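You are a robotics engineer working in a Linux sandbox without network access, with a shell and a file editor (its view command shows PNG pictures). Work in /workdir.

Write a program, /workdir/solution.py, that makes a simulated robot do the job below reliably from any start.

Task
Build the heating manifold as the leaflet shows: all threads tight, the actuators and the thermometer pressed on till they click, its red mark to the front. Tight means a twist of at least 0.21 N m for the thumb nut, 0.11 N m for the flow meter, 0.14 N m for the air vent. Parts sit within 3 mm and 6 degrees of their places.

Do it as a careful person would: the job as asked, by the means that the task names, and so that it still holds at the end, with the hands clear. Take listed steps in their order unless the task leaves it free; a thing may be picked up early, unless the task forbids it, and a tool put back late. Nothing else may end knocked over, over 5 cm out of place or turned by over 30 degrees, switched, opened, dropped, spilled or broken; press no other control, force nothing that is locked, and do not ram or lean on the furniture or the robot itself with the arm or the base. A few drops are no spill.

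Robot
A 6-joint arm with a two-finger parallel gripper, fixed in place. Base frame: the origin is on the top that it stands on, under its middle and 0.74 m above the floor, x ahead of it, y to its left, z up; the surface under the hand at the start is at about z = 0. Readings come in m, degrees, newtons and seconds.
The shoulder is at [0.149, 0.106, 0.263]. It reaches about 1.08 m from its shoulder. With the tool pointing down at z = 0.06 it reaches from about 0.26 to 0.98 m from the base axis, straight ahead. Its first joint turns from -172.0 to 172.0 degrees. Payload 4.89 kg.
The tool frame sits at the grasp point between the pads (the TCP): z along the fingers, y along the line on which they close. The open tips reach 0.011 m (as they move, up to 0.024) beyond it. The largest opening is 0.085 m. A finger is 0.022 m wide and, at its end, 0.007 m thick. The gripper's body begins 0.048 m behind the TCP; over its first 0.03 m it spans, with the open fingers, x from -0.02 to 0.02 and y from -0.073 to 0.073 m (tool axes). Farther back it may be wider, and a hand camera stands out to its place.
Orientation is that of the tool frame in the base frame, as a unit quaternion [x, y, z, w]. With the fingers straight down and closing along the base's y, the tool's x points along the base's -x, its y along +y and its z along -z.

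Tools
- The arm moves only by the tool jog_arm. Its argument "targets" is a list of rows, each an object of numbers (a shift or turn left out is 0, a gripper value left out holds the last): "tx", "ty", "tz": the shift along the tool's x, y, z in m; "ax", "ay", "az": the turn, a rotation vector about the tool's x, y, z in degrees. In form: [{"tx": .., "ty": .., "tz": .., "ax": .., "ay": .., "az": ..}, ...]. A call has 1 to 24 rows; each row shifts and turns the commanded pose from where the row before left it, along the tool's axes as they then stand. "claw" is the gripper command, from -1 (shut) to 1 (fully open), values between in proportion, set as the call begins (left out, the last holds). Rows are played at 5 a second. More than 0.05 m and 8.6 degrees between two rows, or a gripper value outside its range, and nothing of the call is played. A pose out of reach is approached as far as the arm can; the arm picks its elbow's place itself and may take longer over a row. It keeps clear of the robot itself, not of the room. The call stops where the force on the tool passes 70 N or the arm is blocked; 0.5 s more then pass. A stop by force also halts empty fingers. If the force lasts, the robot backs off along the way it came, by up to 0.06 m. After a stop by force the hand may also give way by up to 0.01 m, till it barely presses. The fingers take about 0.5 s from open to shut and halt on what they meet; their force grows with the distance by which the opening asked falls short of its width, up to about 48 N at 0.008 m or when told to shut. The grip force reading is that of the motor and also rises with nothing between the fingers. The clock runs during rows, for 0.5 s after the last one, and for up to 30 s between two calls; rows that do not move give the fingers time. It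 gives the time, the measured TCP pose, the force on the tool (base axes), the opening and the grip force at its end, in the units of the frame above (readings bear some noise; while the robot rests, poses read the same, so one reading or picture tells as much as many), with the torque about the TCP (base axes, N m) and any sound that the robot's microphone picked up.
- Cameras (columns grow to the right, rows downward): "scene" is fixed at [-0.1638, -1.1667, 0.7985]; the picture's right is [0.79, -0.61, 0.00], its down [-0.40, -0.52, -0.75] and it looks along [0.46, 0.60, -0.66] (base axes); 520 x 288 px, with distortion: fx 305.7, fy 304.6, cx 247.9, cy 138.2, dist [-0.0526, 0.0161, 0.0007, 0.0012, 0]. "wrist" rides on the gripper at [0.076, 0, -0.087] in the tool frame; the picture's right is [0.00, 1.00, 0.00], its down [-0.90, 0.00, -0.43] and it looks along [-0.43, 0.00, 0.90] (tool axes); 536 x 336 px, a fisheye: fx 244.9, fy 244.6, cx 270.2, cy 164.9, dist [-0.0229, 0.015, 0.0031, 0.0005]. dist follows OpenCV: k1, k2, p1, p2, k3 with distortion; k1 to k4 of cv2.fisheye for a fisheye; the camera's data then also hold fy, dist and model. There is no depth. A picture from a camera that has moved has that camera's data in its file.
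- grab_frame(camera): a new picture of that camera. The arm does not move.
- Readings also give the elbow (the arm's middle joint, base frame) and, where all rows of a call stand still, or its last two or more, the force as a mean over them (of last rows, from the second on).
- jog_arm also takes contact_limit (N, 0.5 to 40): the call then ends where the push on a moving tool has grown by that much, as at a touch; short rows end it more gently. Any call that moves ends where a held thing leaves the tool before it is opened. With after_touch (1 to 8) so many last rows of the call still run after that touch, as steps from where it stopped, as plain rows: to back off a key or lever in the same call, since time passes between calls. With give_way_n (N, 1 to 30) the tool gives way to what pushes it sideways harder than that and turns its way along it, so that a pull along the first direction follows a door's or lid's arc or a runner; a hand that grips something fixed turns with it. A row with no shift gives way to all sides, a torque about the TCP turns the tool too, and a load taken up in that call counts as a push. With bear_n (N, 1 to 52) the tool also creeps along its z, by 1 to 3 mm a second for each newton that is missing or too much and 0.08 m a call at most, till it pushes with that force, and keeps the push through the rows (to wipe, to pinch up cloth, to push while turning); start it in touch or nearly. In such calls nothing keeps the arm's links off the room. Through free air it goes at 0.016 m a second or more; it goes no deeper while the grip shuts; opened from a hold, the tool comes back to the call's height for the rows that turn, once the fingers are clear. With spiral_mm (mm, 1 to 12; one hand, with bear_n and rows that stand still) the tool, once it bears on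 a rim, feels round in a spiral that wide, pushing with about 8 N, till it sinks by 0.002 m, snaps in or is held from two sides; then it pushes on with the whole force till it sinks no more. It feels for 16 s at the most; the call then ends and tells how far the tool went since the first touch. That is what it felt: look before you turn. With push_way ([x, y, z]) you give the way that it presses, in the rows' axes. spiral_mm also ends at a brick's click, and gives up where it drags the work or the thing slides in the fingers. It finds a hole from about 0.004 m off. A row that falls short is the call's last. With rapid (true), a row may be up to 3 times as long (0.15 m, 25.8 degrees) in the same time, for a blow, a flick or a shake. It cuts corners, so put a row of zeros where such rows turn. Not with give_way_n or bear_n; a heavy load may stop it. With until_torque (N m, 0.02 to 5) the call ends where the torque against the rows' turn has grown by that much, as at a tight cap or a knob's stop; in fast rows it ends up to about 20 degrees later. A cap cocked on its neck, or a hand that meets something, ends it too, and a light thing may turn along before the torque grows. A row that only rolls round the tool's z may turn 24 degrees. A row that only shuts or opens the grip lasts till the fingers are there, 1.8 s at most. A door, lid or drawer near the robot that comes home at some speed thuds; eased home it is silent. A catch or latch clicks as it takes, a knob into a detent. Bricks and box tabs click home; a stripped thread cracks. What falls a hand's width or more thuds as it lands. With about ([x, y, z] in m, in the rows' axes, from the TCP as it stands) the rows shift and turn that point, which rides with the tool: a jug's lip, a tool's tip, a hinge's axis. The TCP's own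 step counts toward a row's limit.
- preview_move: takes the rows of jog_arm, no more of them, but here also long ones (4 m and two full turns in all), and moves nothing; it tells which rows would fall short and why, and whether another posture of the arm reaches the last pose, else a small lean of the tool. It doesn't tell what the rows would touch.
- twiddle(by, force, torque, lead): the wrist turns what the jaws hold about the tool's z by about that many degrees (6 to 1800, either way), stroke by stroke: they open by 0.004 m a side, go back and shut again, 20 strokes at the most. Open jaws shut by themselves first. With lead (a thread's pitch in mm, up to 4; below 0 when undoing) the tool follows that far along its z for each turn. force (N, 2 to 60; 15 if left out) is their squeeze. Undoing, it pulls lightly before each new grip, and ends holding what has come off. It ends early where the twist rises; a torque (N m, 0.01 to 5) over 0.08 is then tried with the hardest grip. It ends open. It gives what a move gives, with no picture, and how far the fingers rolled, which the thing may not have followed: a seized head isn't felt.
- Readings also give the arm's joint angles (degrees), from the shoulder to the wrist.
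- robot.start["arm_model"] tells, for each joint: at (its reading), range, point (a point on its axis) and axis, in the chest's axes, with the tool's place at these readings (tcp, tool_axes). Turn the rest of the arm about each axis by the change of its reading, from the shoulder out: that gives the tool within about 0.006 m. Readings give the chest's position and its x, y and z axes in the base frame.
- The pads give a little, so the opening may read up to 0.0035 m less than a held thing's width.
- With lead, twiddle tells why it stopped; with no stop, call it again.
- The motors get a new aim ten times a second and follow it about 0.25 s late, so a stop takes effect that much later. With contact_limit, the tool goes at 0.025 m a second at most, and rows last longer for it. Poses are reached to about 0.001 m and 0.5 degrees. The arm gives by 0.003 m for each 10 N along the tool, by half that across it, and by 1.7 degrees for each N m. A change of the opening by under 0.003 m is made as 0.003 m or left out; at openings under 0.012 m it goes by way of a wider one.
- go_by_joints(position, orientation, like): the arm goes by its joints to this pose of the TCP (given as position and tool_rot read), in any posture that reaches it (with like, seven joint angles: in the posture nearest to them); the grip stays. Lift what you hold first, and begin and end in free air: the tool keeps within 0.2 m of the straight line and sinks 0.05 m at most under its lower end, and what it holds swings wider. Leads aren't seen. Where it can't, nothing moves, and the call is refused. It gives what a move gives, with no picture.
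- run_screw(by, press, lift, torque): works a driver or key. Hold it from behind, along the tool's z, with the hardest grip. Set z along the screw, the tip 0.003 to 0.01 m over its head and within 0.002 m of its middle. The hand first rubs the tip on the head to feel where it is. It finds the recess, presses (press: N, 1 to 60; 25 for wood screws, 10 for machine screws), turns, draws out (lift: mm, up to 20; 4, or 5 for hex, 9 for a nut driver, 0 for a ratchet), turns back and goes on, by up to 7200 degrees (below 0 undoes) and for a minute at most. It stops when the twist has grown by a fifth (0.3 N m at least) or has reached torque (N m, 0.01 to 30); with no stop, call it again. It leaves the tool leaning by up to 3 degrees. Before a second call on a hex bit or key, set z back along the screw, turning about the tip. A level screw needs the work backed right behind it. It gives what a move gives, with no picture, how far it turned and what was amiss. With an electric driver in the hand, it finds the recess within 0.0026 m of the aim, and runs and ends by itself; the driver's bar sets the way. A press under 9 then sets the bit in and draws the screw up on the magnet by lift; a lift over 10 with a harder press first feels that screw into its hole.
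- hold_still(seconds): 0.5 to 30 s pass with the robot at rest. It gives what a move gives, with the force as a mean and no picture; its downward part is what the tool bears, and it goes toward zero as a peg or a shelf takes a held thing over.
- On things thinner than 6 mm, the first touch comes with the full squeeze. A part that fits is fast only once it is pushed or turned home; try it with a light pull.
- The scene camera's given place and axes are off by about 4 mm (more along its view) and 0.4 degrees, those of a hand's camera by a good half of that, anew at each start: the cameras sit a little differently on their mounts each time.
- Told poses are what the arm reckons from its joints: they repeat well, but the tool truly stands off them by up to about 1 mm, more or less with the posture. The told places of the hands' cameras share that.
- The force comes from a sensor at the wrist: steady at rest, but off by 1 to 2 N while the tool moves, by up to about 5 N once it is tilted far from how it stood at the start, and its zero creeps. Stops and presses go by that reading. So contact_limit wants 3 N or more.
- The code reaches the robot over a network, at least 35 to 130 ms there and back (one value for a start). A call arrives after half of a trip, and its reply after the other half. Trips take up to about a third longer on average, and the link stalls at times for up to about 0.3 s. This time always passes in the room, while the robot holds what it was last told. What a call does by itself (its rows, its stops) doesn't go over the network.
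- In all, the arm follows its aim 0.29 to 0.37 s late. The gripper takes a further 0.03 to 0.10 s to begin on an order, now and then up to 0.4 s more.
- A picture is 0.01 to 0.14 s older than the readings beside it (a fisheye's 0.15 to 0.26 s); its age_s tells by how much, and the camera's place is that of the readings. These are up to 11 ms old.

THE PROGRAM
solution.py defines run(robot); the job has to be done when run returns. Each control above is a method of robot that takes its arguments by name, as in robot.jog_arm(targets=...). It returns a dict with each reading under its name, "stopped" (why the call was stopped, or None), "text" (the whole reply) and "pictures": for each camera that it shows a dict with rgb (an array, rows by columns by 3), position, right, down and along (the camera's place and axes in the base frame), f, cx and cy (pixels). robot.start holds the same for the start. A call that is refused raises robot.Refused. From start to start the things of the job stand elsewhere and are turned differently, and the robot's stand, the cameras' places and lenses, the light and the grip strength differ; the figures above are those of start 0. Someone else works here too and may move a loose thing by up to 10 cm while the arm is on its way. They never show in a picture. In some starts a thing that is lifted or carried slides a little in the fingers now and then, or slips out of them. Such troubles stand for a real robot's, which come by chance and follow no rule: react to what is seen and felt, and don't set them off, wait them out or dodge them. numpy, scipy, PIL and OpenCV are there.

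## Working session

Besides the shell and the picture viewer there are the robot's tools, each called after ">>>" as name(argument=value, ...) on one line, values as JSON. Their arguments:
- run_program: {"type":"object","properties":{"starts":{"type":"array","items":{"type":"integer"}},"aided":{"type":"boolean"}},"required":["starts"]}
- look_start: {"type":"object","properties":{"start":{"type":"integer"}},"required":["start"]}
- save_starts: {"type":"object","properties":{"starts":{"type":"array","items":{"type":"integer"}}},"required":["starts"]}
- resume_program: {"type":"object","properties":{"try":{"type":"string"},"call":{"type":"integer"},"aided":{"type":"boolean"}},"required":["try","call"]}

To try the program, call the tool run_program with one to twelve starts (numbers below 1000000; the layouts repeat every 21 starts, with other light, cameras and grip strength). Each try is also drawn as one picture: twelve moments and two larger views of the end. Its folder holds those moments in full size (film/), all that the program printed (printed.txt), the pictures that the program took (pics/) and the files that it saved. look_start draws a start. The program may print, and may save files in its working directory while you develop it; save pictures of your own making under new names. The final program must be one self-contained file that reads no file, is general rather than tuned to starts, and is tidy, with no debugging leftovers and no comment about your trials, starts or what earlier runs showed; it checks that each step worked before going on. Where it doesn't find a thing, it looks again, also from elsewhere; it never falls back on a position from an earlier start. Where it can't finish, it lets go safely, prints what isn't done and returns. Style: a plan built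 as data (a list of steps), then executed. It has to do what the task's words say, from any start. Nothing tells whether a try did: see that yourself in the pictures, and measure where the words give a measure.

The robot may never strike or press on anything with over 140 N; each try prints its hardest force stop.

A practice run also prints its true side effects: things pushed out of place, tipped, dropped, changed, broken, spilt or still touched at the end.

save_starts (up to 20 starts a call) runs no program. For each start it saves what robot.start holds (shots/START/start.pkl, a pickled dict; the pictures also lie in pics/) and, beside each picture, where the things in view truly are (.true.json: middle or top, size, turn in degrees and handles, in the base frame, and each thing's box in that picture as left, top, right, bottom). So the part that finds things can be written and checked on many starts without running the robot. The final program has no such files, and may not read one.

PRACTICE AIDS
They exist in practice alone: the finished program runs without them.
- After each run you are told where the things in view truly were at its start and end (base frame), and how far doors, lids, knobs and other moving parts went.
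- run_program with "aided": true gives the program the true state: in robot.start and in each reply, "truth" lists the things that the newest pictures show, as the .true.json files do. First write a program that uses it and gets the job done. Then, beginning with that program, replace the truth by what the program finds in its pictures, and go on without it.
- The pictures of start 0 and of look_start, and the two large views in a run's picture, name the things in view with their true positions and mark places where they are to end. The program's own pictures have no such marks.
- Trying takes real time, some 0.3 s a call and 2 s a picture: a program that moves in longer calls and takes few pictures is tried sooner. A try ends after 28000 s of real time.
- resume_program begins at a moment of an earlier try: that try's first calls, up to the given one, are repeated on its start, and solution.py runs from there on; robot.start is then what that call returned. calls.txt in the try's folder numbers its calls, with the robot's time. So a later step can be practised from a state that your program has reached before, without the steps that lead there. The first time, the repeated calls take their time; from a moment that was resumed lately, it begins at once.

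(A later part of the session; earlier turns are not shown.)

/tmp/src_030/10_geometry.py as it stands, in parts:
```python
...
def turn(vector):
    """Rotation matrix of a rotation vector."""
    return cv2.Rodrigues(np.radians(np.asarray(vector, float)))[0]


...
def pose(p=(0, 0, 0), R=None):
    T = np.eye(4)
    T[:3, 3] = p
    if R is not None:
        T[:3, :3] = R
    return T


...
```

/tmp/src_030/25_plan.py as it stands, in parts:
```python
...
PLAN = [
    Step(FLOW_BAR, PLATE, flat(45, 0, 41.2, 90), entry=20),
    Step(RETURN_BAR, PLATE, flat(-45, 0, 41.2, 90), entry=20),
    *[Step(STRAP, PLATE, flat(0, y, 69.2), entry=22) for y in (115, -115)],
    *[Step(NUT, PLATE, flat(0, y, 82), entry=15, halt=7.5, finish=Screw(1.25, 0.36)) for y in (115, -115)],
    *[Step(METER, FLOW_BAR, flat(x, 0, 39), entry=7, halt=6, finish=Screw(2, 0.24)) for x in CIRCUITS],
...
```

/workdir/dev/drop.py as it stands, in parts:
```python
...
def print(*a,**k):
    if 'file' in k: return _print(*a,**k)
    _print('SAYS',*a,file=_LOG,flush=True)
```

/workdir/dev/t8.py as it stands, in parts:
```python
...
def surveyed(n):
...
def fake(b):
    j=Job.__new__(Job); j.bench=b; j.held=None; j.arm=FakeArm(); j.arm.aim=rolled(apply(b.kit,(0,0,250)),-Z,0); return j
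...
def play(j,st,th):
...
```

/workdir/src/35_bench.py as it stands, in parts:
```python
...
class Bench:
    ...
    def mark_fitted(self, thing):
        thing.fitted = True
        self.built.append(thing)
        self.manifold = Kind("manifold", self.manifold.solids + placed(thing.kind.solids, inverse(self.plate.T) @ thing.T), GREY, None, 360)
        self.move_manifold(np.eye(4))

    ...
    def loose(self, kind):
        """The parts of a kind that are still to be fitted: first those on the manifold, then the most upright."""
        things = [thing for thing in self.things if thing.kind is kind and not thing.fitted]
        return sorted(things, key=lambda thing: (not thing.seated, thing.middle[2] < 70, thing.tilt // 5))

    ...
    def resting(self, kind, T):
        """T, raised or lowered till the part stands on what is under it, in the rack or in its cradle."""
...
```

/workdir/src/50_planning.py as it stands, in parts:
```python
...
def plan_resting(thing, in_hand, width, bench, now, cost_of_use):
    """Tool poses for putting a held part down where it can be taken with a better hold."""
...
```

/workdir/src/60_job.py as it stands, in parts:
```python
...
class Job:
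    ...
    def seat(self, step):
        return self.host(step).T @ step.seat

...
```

```bash
cd /workdir/dev; export OMP_NUM_THREADS=1 OPENBLAS_NUM_THREADS=1; cat > e.py <<'E'
from t8 import *
g=plan_resting.__globals__; F=list(g['FENCE'])
for n in (0,1,4,9):
  for k in (2,13):
    for fence in (1,0):
        g['FENCE'][:]=F*fence
        b=surveyed(n); j=fake(b); st=PLAN[k]
        for s in PLAN[:k]: th=b.loose(s.kind)[0]; th.T=j.seat(s); b.mark_fitted(th)
        th=b.loose(st.kind)[0]; R=turn(Z*90)@turn(Y*180); th.T=b.resting(th.kind,b.kit@pose(np.array([128,45,15])-R@th.kind.middle,R)); t0=time.time()
        print(n,st.kind.name,'fence',fence,play(j,st,th),'%.0f s'%(time.time()-t0),flush=True)
E
timeout 550 python e.py
```

```text
0 clamp strap fence 1  t180 l180 c186/240 NOREST 5 s
0 clamp strap fence 0  t180 l180 c186/240 rest t180 [250. 475.] t180 l120 c167/138 rest t60 [-300. -225.] 2 s
0 thermometer fence 1  t180 l135 c141/153 rest t75 [-225.  -50.] t75 l30 c30/108 rest t44 [-225.  -50.] 4 s
0 thermometer fence 0  t180 l135 c141/153 rest t75 [-225.  -50.] t75 l30 c30/108 rest t44 [-225.  -50.] 4 s
1 clamp strap fence 1  t180 l180 c186/240 NOREST 3 s
1 clamp strap fence 0  t180 l180 c186/240 rest t180 [250. 500.] t180 l120 c167/138 rest t60 [250. 500.] 1 s
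1 thermometer fence 1  t180 l135 c141/153 rest t75 [-225. -100.] t75 l30 c30/108 rest t44 [-225. -100.] 4 s
1 thermometer fence 0  t180 l135 c141/153 rest t75 [-225. -100.] t75 l30 c30/108 rest t44 [-225. -100.] 4 s
4 clamp strap fence 1  t180 l180 c186/240 NOREST 5 s
4 clamp strap fence 0  t180 l180 c186/240 rest t180 [250. 475.] t180 l120 c167/138 rest t60 [250. 500.] 2 s
4 thermometer fence 1  t180 l135 c141/153 rest t75 [-225.  -50.] t75 l30 c30/108 rest t44 [-225.  -50.] 4 s
4 thermometer fence 0  t180 l135 c141/153 rest t75 [-225.  -50.] t75 l30 c30/108 rest t44 [-225.  -50.] 4 s
9 clamp strap fence 1  t180 l180 c186/240 rest t180 [-300.    0.] t180 l120 c167/138 rest t60 [-300.    0.] 2 s
9 clamp strap fence 0  t180 l180 c186/240 rest t180 [-300.    0.] t180 l120 c167/138 rest t60 [-300.    0.] 2 s
9 thermometer fence 1  t180 l135 c141/153 rest t75 [-225.    0.] t75 l50 c50/106 rest t44 [-225.    0.] 9 s
9 thermometer fence 0  t180 l135 c141/153 rest t75 [-225.    0.] t75 l50 c50/106 rest t44 [-225.    0.] 8 s
```

```bash
cd /workdir; ls; wc -l src/*.py; cat dev/e.py; cat dev/t8.py
```

```text
__pycache__
dev
log.txt
pics
runs
shots
solution.py
src
start0
v
    12 src/00_head.py
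   249 src/10_geometry.py
   121 src/20_models.py
    23 src/25_plan.py
   410 src/30_vision.py
   323 src/35_bench.py
   218 src/40_arm.py
   270 src/50_planning.py
   447 src/60_job.py
  2073 total
from t8 import *
g=plan_resting.__globals__; F=list(g['FENCE'])
for n in (0,1,4,9):
  for k in (2,13):
    for fence in (1,0):
        g['FENCE'][:]=F*fence
        b=surveyed(n); j=fake(b); st=PLAN[k]
        for s in PLAN[:k]: th=b.loose(s.kind)[0]; th.T=j.seat(s); b.mark_fitted(th)
        th=b.loose(st.kind)[0]; R=turn(Z*90)@turn(Y*180); th.T=b.resting(th.kind,b.kit@pose(np.array([128,45,15])-R@th.kind.middle,R)); t0=time.time()
        print(n,st.kind.name,'fence',fence,play(j,st,th),'%.0f s'%(time.time()-t0),flush=True)
from t1 import *
def surveyed(n):
    f=f'/tmp/bench{n}.pkl'; KIND={k.name:k for k in WANT}
    if not os.path.exists(f):
        s=load(n);K,M=cal[n]; b=Bench(K); b.search([mkview(r,M) for r in s[1:10]],WANT)
        for r in s[10:]:
            c=np.array(near(r,truths(s))['centre'])*1000; th=min([x for x in b.things if x.kind.name==r['name']],key=lambda x:np.linalg.norm(x.middle-c)); b.refresh(th,[mkview(r,M)])
        print('  ',len(b.things)," | ".join(x for x in report(b,truths(s)) if not(x[-2:] in("d0","d1","d2") or " t0" in x[-3:])))
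        pickle.dump((K,[(t.kind.name,t.T) for t in b.things]),open(f,'wb'))
    K,L=pickle.load(open(f,'rb')); b=Bench(K); b.things=[Thing(KIND[k],T) for k,T in L]; return b
class FakeArm: pass
def fake(b):
    j=Job.__new__(Job); j.bench=b; j.held=None; j.arm=FakeArm(); j.arm.aim=rolled(apply(b.kit,(0,0,250)),-Z,0); return j
def route(j,goal,opening,load=None):
    D=[directly,functools.partial(by_way_of,apply(j.bench.kit,(-40,0,0)))]; sk=j.held and j.held.kind not in BARS
    args=lambda D,m:(j.arm.aim,goal,Body(opening,load),j.bench.crowd(without=[j.held]),D,m,70,30)
    r=sk and next(routes(*args([functools.partial(skirting,j.bench.plate.T)],15)),None); out=' NOSKIRT'*bool(sk and not r)
    if r and os.environ.get('V'): print(j.held.kind.name,len(r),'top %.0f/%.0f'%(max(T[2,3] for T in r),goal[2,3]),[np.round(apply(inverse(j.bench.kit),a[:3,3])).astype(int).tolist() for a,b in zip(r,r[1:]) if np.allclose(a,b,atol=.01)])
    r=r or next((r for m in (15,5) for r in routes(*args(D,m))),None); j.arm.aim=goal; return out if r else ' NOROUTE'
def play(j,st,th):
    b=j.bench; out=''
    for _ in range(4):
        use=functools.partial(j.cost_of_use,st,th); g=j.best_grasp(st,th)
        if g is None: return out+' NONE t%.0f %s'%(th.tilt,np.round(apply(inverse(b.kit),th.middle)))
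        if g.grip.cost>20 or g.use>30: out+=' t%.0f l%d c%d/%.0f'%(th.tilt,g.grip.lean,g.grip.cost,g.use)
        out+=route(j,g.tool@pose(-Z*45),g.opening); j.arm.aim=g.lifted; j.held=th; H=inverse(g.grip.tool); load=apply(H,st.kind.skin[::3])
        T=j.placing(st,th,H,g.grip.width,roll_of(j.arm.aim))[1]
        if T is not None:
            out+=route(j,shifted(T,Z*(st.entry+18-st.halt)),g.grip.width,load); j.held=None; j.arm.aim=shifted(T,Z*(st.entry+28)); return out
        T=next(plan_resting(th,H,g.grip.width,b,j.arm.aim,use),None)
        if T is None: j.held=None; return out+' NOREST'
        out+=route(j,shifted(T,Z*20),g.grip.width,load); j.held=None; th.T=T@H; j.arm.aim=shifted(T,Z*30); out+=' rest t%.0f %s'%(th.tilt,np.round(apply(inverse(b.kit),th.middle))[:2])
        if th.tilt<75 and 0 in th.kind.rests and th.kind not in BARS: th.T=b.righted(th.kind,th.T)
    return out+' LOOP'
if __name__=='__main__':
  for n in map(int,sys.argv[1:]):
    b=surveyed(n); j=fake(b); out=[]; t0=time.time()
    for st in PLAN:
        if not b.loose(st.kind): out.append('MISSING'); continue
        th=b.loose(st.kind)[0]; o=play(j,st,th)
        if o: out.append(st.kind.name[:6]+o)
        th.T=j.seat(st); b.mark_fitted(th)
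    print(n,'%.0f s'%(time.time()-t0),' | '.join(out))
```

```bash
cd /workdir; cat src/50_planning.py
```

```text
# ---------------------------------------------------------------- planning moves and grasps

CAMERA, SIGHT = np.array([76.0, 0, -87]), unit(np.array([-0.36, 0, 0.93]))
STAND_OFF = 45.0
REGRASP = 60.0
PUSH_GAP = 7.0
SKIRT = np.array([125.0, 175.0])
Grip = namedtuple("Grip", "tool width lean cost")
Grasp = namedtuple("Grasp", "tool lifted opening grip use")


@functools.lru_cache(None)
def hand_points(opening):
    solids = hand_solids(opening)
    fingers = [solid for solid in solids if solid.high[2] > -30]
    return skin_of(fingers, 5), skin_of([solid for solid in solids if solid not in fingers], 14)


class Body:
    """The hand at some opening with the wrist behind it, and the points of what it holds."""

    def __init__(self, opening, load=None):
        self.fingers, self.rest = hand_points(round(opening))
        self.load = load

    def lowest(self, T):
        return min(apply(T, points)[:, 2].min() for points in (self.fingers, self.rest, self.load) if points is not None)

    def clearance(self, T, crowd, enough):
        groups = [(apply(T, self.fingers), 0), (apply(T, self.rest), 2), (Posture(T[:3, 3], T[:3, 2]).links, 60)]
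        for points, margin in groups + ([] if self.load is None else [(apply(T, self.load), 0)]):
            enough = crowd.clearance(points, enough + margin) - margin
        return enough


def raised(T, height):
    """T lifted to a height, and moved toward or away from the robot as far as its reach demands."""
    T = shifted(T, Z * max(0, height - T[2, 3]))
    out = unit((T[:3, 3] - SHOULDER) * (1, 1, 0))
    for by in sorted(range(-200, 101, 10), key=abs):
        if in_reach(shifted(T, out * by)):
            return shifted(T, out * by)
    return T


def lengths_along(points):
    return np.cumsum(np.linalg.norm(np.diff(points, axis=0), axis=1))


def skirting(plate, start, goal):
    """Tool poses that lead from start to goal around the manifold, so that nothing is carried over the well between its bars."""
    def outside(p):
        return np.where(np.arange(2) == np.argmin(SKIRT - np.abs(p)), np.copysign(np.maximum(SKIRT, np.abs(p)), p), p)

    def crosses(p, q):
        near, far = slab(p, q - p, 1 - SKIRT, SKIRT - 1)
        return max(near.max(), 0) < min(far.min(), 1)

    a, b = apply(inverse(plate), [start[:3, 3], goal[:3, 3]])[:, :2]
    corners = SKIRT * [(1, 1), (1, -1), (-1, -1), (-1, 1)]
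    ways = ([outside(a), *some, outside(b)] for count in range(3) for some in itertools.permutations(corners, count))
    way = min((way for way in ways if not any(map(crosses, way, way[1:]))), key=lambda way: lengths_along(way)[-1])
    lengths = lengths_along([a, *way, b])
    return [rolled(apply(plate, (*p, T[2, 3])), T[:3, 2], roll_of(T)) for p, T in zip(way, between(start, goal, lengths / max(lengths[-1], 1)))]


def directly(start, goal):
    return []


def by_way_of(point, start, goal):
    return [rolled(point + Z * min(start[2, 3], goal[2, 3]), -Z, (roll_of(start) + roll_of(goal)) / 2)]


def routes(start, goal, body, crowd, detours, margin, headroom, pace):
    """Clear ways from start to goal, the lowest first: out from under any overhang, up, across and slowly down.

    Each of detours gives the poses to pass through between two raised ones."""
    def clear(a, b, need):
        return all(in_reach(T) and body.clearance(T, crowd, need + 0.1) > need for T in glide(a, b, 18, 12)[::-1])

    leaving, arriving = (min(body.clearance(T, crowd, margin + 1) - 1, margin) for T in (start, goal))
    if np.linalg.norm((goal - start)[:2, 3]) < 40 and clear(start, goal, min(leaving, arriving)):
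        yield glide(start, goal, 22)
    beside = [start] + [shifted(start, by * turn(Z * a) @ X) for by in (8, 16, 28) for a in range(0, 360, 45)]
    foot = next((T for T in beside if clear(T, raised(T, T[2, 3] + 60), min(leaving, 2)) and clear(start, T, min(leaving, 2))), start)
    least = max(T[2, 3] - body.lowest(T) for T in (start, goal)) + headroom
    for detour, height in itertools.product(detours, least + np.array([0, 25, 50, 75, 100, 130, 170, 220])):
        tops = [raised(foot, height), raised(goal, height)]
        tops[1:1] = detour(*tops)
        if (all(body.clearance(T, crowd, margin + 0.1) > margin for T in tops) and all(clear(a, b, margin) for a, b in zip(tops, tops[1:]))
                and clear(foot, tops[0], min(leaving, 2)) and clear(tops[-1], goal, min(arriving, 2))):
            corners = [start, foot] + tops + [goal]
            legs = [glide(a, b, 22 if b is goal else pace) + [b] for a, b in zip(corners, corners[1:]) if not np.allclose(a, b, atol=0.01)]
            yield sum(legs, [])[:-1] or [goal]


def vantages(point, distance, bearing, plumb, crowd, screens):
    """Clear tool poses that have the camera look at a point past some screens, best first.

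    bearing is the side the camera should be on, and plumb how much it matters that it looks straight down."""
    out, poses, costs = unit((point - SHOULDER) * (1, 1, 0)), [], []
    for lean, side, off, back in itertools.product((0, 15, -15, 30, -30, 45), (0, 25), range(-180, 180, 30), (0, 50, 110)):
        R = swing(-Z, turn(np.cross(out, Z) * lean + out * side) @ -Z) @ turn(Z * (bearing + off)) @ np.diag([1.0, -1, -1])
        poses.append(pose(point - R @ (CAMERA + (distance + back) * SIGHT), R))
        costs.append(abs(lean) + side + 0.4 * abs(off) + plumb * angle_between(R @ SIGHT, -Z) + back)
    hidden = first_hit(screens, point + 8 * Z, -np.array(poses)[:, :3, :3] @ SIGHT, -4.0)[1] >= 0
    ranked = [poses[k] for k in np.argsort(costs + 1000 * hidden, kind="stable")]
    return (T for T in ranked if reachable(T) and Body(60).clearance(T, crowd, 21) > 20)


@functools.lru_cache(None)
def grips_of(kind):
    """The ways to hold a part: tool poses in its frame, leaning from its axis about the line that the fingers close on."""
    width, low, high = kind.hold
    grips = []
    for lean, rise, side in itertools.product((0, 6, 12, 20, 30, 40, 50, 60, 75, 90, 105, 120, 135, 150, 180), (0, 1.5, 3, 4.5, 5.5), (-1, 1)):
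        sin, cos = math.sin(math.radians(lean)), math.cos(math.radians(lean))
        way, up = np.array([sin, 0, -cos]), np.array([cos, 0, sin])
        from_corner = 11 if kind.long else np.clip(0.4 * (high - low) / max(sin, 0.01), 4, 11)
        unheld = rise + from_corner * sin
        if lean <= 60:
            tip = Z * (low + unheld) + (11 - from_corner) * up + X * 10 * sin * kind.long
        elif lean >= 120:
            tip = Z * (high - unheld) - (11 - from_corner) * up
        else:
            tip, unheld = Z * (low + high) / 2 + way * (6 - rise), 0
        from_below = kind is STRAP and lean in (120, 180) and rise < 2
        if (from_below or lean <= 40 and high - low - rise >= 4 + 2 * sin) if kind.long else high - low - unheld >= 3:
            R = np.array([np.cross(side * Y, way), side * Y, way]).T
            x, y, z = ((kind.skin - tip) @ R).T
            widest = np.ptp(y[(np.abs(x) < 11) & (z < 0.5)])
            across = widest if widest > width + 2 else width  # the pads may meet a flange
            grips.append(Grip(pose(tip - way * tip_reach(across), R), across, lean, lean + 4 * rise + (15 if side > 0 and lean else 0)))
    if kind in BARS:
        upside_down = pose(Z * BAR_HEIGHT, turn(X * 180))
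        grips += [grip._replace(tool=upside_down @ grip.tool, cost=grip.cost + 150) for grip in grips]
    if kind is STRAP:  # to be turned over, it is held by one end
        grips = [grip._replace(tool=shifted(grip.tool, X * off), cost=grip.cost + abs(off) / 2)
                 for grip in grips for off in ((-52,) if grip.lean == 120 else (0, -12, 12, -28, 28, -45, 45))]
    else:  # lying down, it may be taken end to end; a bar from an outlet to the port over it
        for off, side, past in itertools.product((-25, 25) if kind.long else (0,), (-1, 1), (4, -2)):
            way, zs = Y if kind.long else X, kind.skin[np.abs(kind.skin[:, 0] - off) < 22, 2]
            tip = np.array([off, 0, (zs.min() + zs.max()) / 2]) + way * past
            tool = pose(tip - way * tip_reach(np.ptp(zs)), np.array([np.cross(side * Z, way), side * Z, way]).T)
            grips.append(Grip(tool, np.ptp(zs), 90, 125 - past))
    return grips


def spins(step):
    return [flat(0, 0, 0, angle) for angle in range(0, 360, step or 15)]


def plan_grasp(thing, bench, now, cost_of_use, instead_of=None, step=15):
    """The best way to take a part, or None; holds are tried step degrees apart around it.

    cost_of_use(grip) tells what it costs to go on with a hold (None: it can't be used)."""
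    around = Crowd(bench.crowd(without=[thing, instead_of], floor=False).solids + placed(FLOOR + FENCE, shifted(bench.kit, -Z)))
    everything = Crowd(around.solids + placed(thing.kind.solids, thing.T))
    options, uses, best = [], {}, (np.inf, None)
    for (k, grip), spin in itertools.product(enumerate(grips_of(thing.kind)), spins(180 if thing.kind.long else step)):
        T = thing.T @ spin @ grip.tool
        if T[2, 2] < -0.45:
            key = len(options) if thing.kind.symmetry else k
            options.append((grip.cost + 0.4 * angle_between(T[:3, 2], -Z), T, grip._replace(tool=spin @ grip.tool), key))
    for cost, T, grip, key in sorted(options, key=lambda option: option[0]):
        if cost >= best[0]:
            break
        approach = [T @ pose(-Z * back) for back in (0, 12, 28, STAND_OFF)]
        if uses.get(key, 0) is None or not (reachable(T) and bench.allows(approach[-1])):
            continue
        cost += 0.02 * abs(roll_of(T) - roll_of(now)) + strain(T) + 8 * (not alike(approach[-1], now, 10, 20))
        room = Body(grip.width).clearance(T, around, 8) if cost < best[0] else 0
        for gap in (7, 4, 2.5) if room > 0.7 else ():
            space = min(Body(grip.width + 2 * gap).clearance(P, everything, 6) for P in approach)
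            if space > 1.5:
                lifted = shifted(T, Z * 20)
                if not reachable(lifted) or Body(grip.width).clearance(lifted, around, 2) < 1.5:
                    lifted, cost = approach[-1], cost + 40
                if key not in uses:
                    uses[key] = cost_of_use(grip)
                if uses[key] is not None:
                    total = cost + uses[key] + 3 * (7 - gap) + 4 * max(0, min(gap, 5) - space) + 40 * (gap < 4) + 60 * (room < 1.5)
                    best = min(best, (total, Grasp(T, lifted, grip.width + 2 * gap, grip, uses[key])), key=lambda pair: pair[0])
                break
    return best[1]


def pushes_along(thing, bench, bearing):
    """The ways to push a part in one direction with the shut fingers, as pairs of a tool pose to start from and a shift."""
    around, points, lane = bench.crowd(without=[thing]), apply(thing.T, thing.kind.skin), flat(*thing.middle[:2], 0, bearing)
    least = around.clearance(points + 2 * Z, 0) - 1.5
    shifts = list(itertools.takewhile(lambda shift: around.clearance(points + shift + 2 * Z, 0) > least and bench.is_handy(thing.middle + shift),
                                      np.c_[15:200:15] * lane[:3, 0]))
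    x, y, _ = apply(inverse(lane), points).T
    rear, pushes = x[np.abs(y) < 11].min(), []
    ground = bench.supports.tops(apply(lane, np.mgrid[rear - 30:rear:5, -12:13:6, 0:1].reshape(3, -1).T), points[:, 2].min() + 6).max()

    def clear(T):
        return bench.allows(T) and Body(0).clearance(T, around, 2) > 1.5

    for lean, side, spin in itertools.product((0, 15, 30), (X, -X, -Y), range(0, 360, 90)):
        start = lane @ pose((rear - 17, 0, ground + 2.5 + 0.2 * lean), turn(side * lean) @ turn(Z * spin) @ turn(X * 180)) @ pose(-Z * tip_reach(0))
        if len(pushes) < len(shifts) and all(clear(shifted(start, Z * up)) for up in (0, 20, 40)):
            ahead = itertools.takewhile(lambda shift: clear(shifted(start, shift + PUSH_GAP * lane[:3, 0])), shifts)
            pushes += [(start, shift) for shift in ahead][len(pushes):]
    return pushes


def plan_push(thing, bench, now, cost_of_use):
    """A push that takes a part to where the fingers can get at it, or None."""
    others = bench.crowd(without=[thing], floor=False)

    def cost(push):
        room = others.room(thing.middle + push[1] + Z * np.c_[10:110:30]).min() - thing.kind.hold[0] / 2
        return 0.05 * np.linalg.norm(push[1]) - min(room, 25)

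    pushes = sum((pushes_along(thing, bench, heading(bench.kit[:3, 0]) + by) for by in range(0, 360, 15)), [])
    for start, shift in sorted(pushes, key=cost)[:16]:
        if plan_grasp(Thing(thing.kind, shifted(thing.T, shift)), bench, now, cost_of_use, thing):
            return start, shift
    return None


def plan_placing(thing, in_hand, width, places, lift, bench, roll):
    """The cost and the tool pose for bringing a held part straight down from lift to the best of some places, or (None, None)."""
    options, best, crowd = [], (np.inf, None), bench.crowd(without=[thing])
    for place in places:
        T = place @ inverse(in_hand)
        if T[2, 2] < -0.45 and bench.allows(T) and reachable(shifted(T, Z * lift)):
            options.append((0.03 * abs(roll_of(T) - roll) + strain(T), T))
    for cost, T in sorted(options, key=lambda option: option[0]):
        if cost >= best[0]:
            break
        space = 6
        for height in np.linspace(0, lift, math.ceil(lift / 15) + 1):
            if space > 1.5:
                space = Body(width + 8).clearance(shifted(T, Z * height), crowd, space)
        if space > 1.5:
            best = min(best, (cost + 3 * (6 - space), T), key=lambda pair: pair[0])
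    return best if best[1] is not None else (None, None)


def rests_for(kind, tool, width, most_fall=0):
    """How a part may be put down with a hold, the best first: the cost, its rotation and how far above the ground it is let go."""
    way, rests = tool[:3, 2], []
    axis = X if kind in BARS else unit(np.cross(way, Z)) if abs(way[2]) < 0.99 else tool[:3, 1]
    for tilt in kind.rests:
        for R in (turn(axis * side * tilt) for side in (-1, 1)[:1 + bool(tilt)]):
            fall = max(0, np.min(kind.skin @ R[2]) + (-10 if kind in BARS else 1.6) - Body(width + 8).lowest(pose(R=R) @ tool))
            if (R @ way)[2] < -0.47 and fall <= most_fall:
                rests.append((REGRASP + tilt + 0.3 * angle_between(R @ way, -Z) + 5 * fall, R, fall))
    return sorted(rests, key=lambda rest: rest[0])


def plan_resting(thing, in_hand, width, bench, now, cost_of_use):
    """Tool poses for putting a held part down where it can be taken with a better hold."""
    kind, others = thing.kind, bench.crowd(without=[thing], floor=False)
    spots = bench.free_berths(others) if kind in BARS else bench.free_spots(kind.radius, others)[:40:2]
    for (_, R, fall), (k, spot) in itertools.product(rests_for(kind, inverse(in_hand), width, 6), enumerate(spots)):
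        nearby = [[spot @ spin @ pose(Y * off - R @ kind.middle, R) for off in (0, -5, 5, -10, 10)] for spin in spins(180 if kind in BARS else 30)]
        places = [shifted(min((bench.resting(kind, T) for T in some), key=lambda T: round(T[2, 3])), Z * fall) for some in nearby]
        T = plan_placing(thing, in_hand, width, places, 30, bench, wrap(roll_of(now) + 100 * k))[1]
        if T is None or strain(T):
            continue
        if R[2, 2] < 0.1:
            grasp = plan_grasp(Thing(kind, shifted(T @ in_hand, -Z * fall)), bench, T, cost_of_use, thing)
            if grasp is None or grasp.use >= REGRASP + 90:
                continue
        yield T
```

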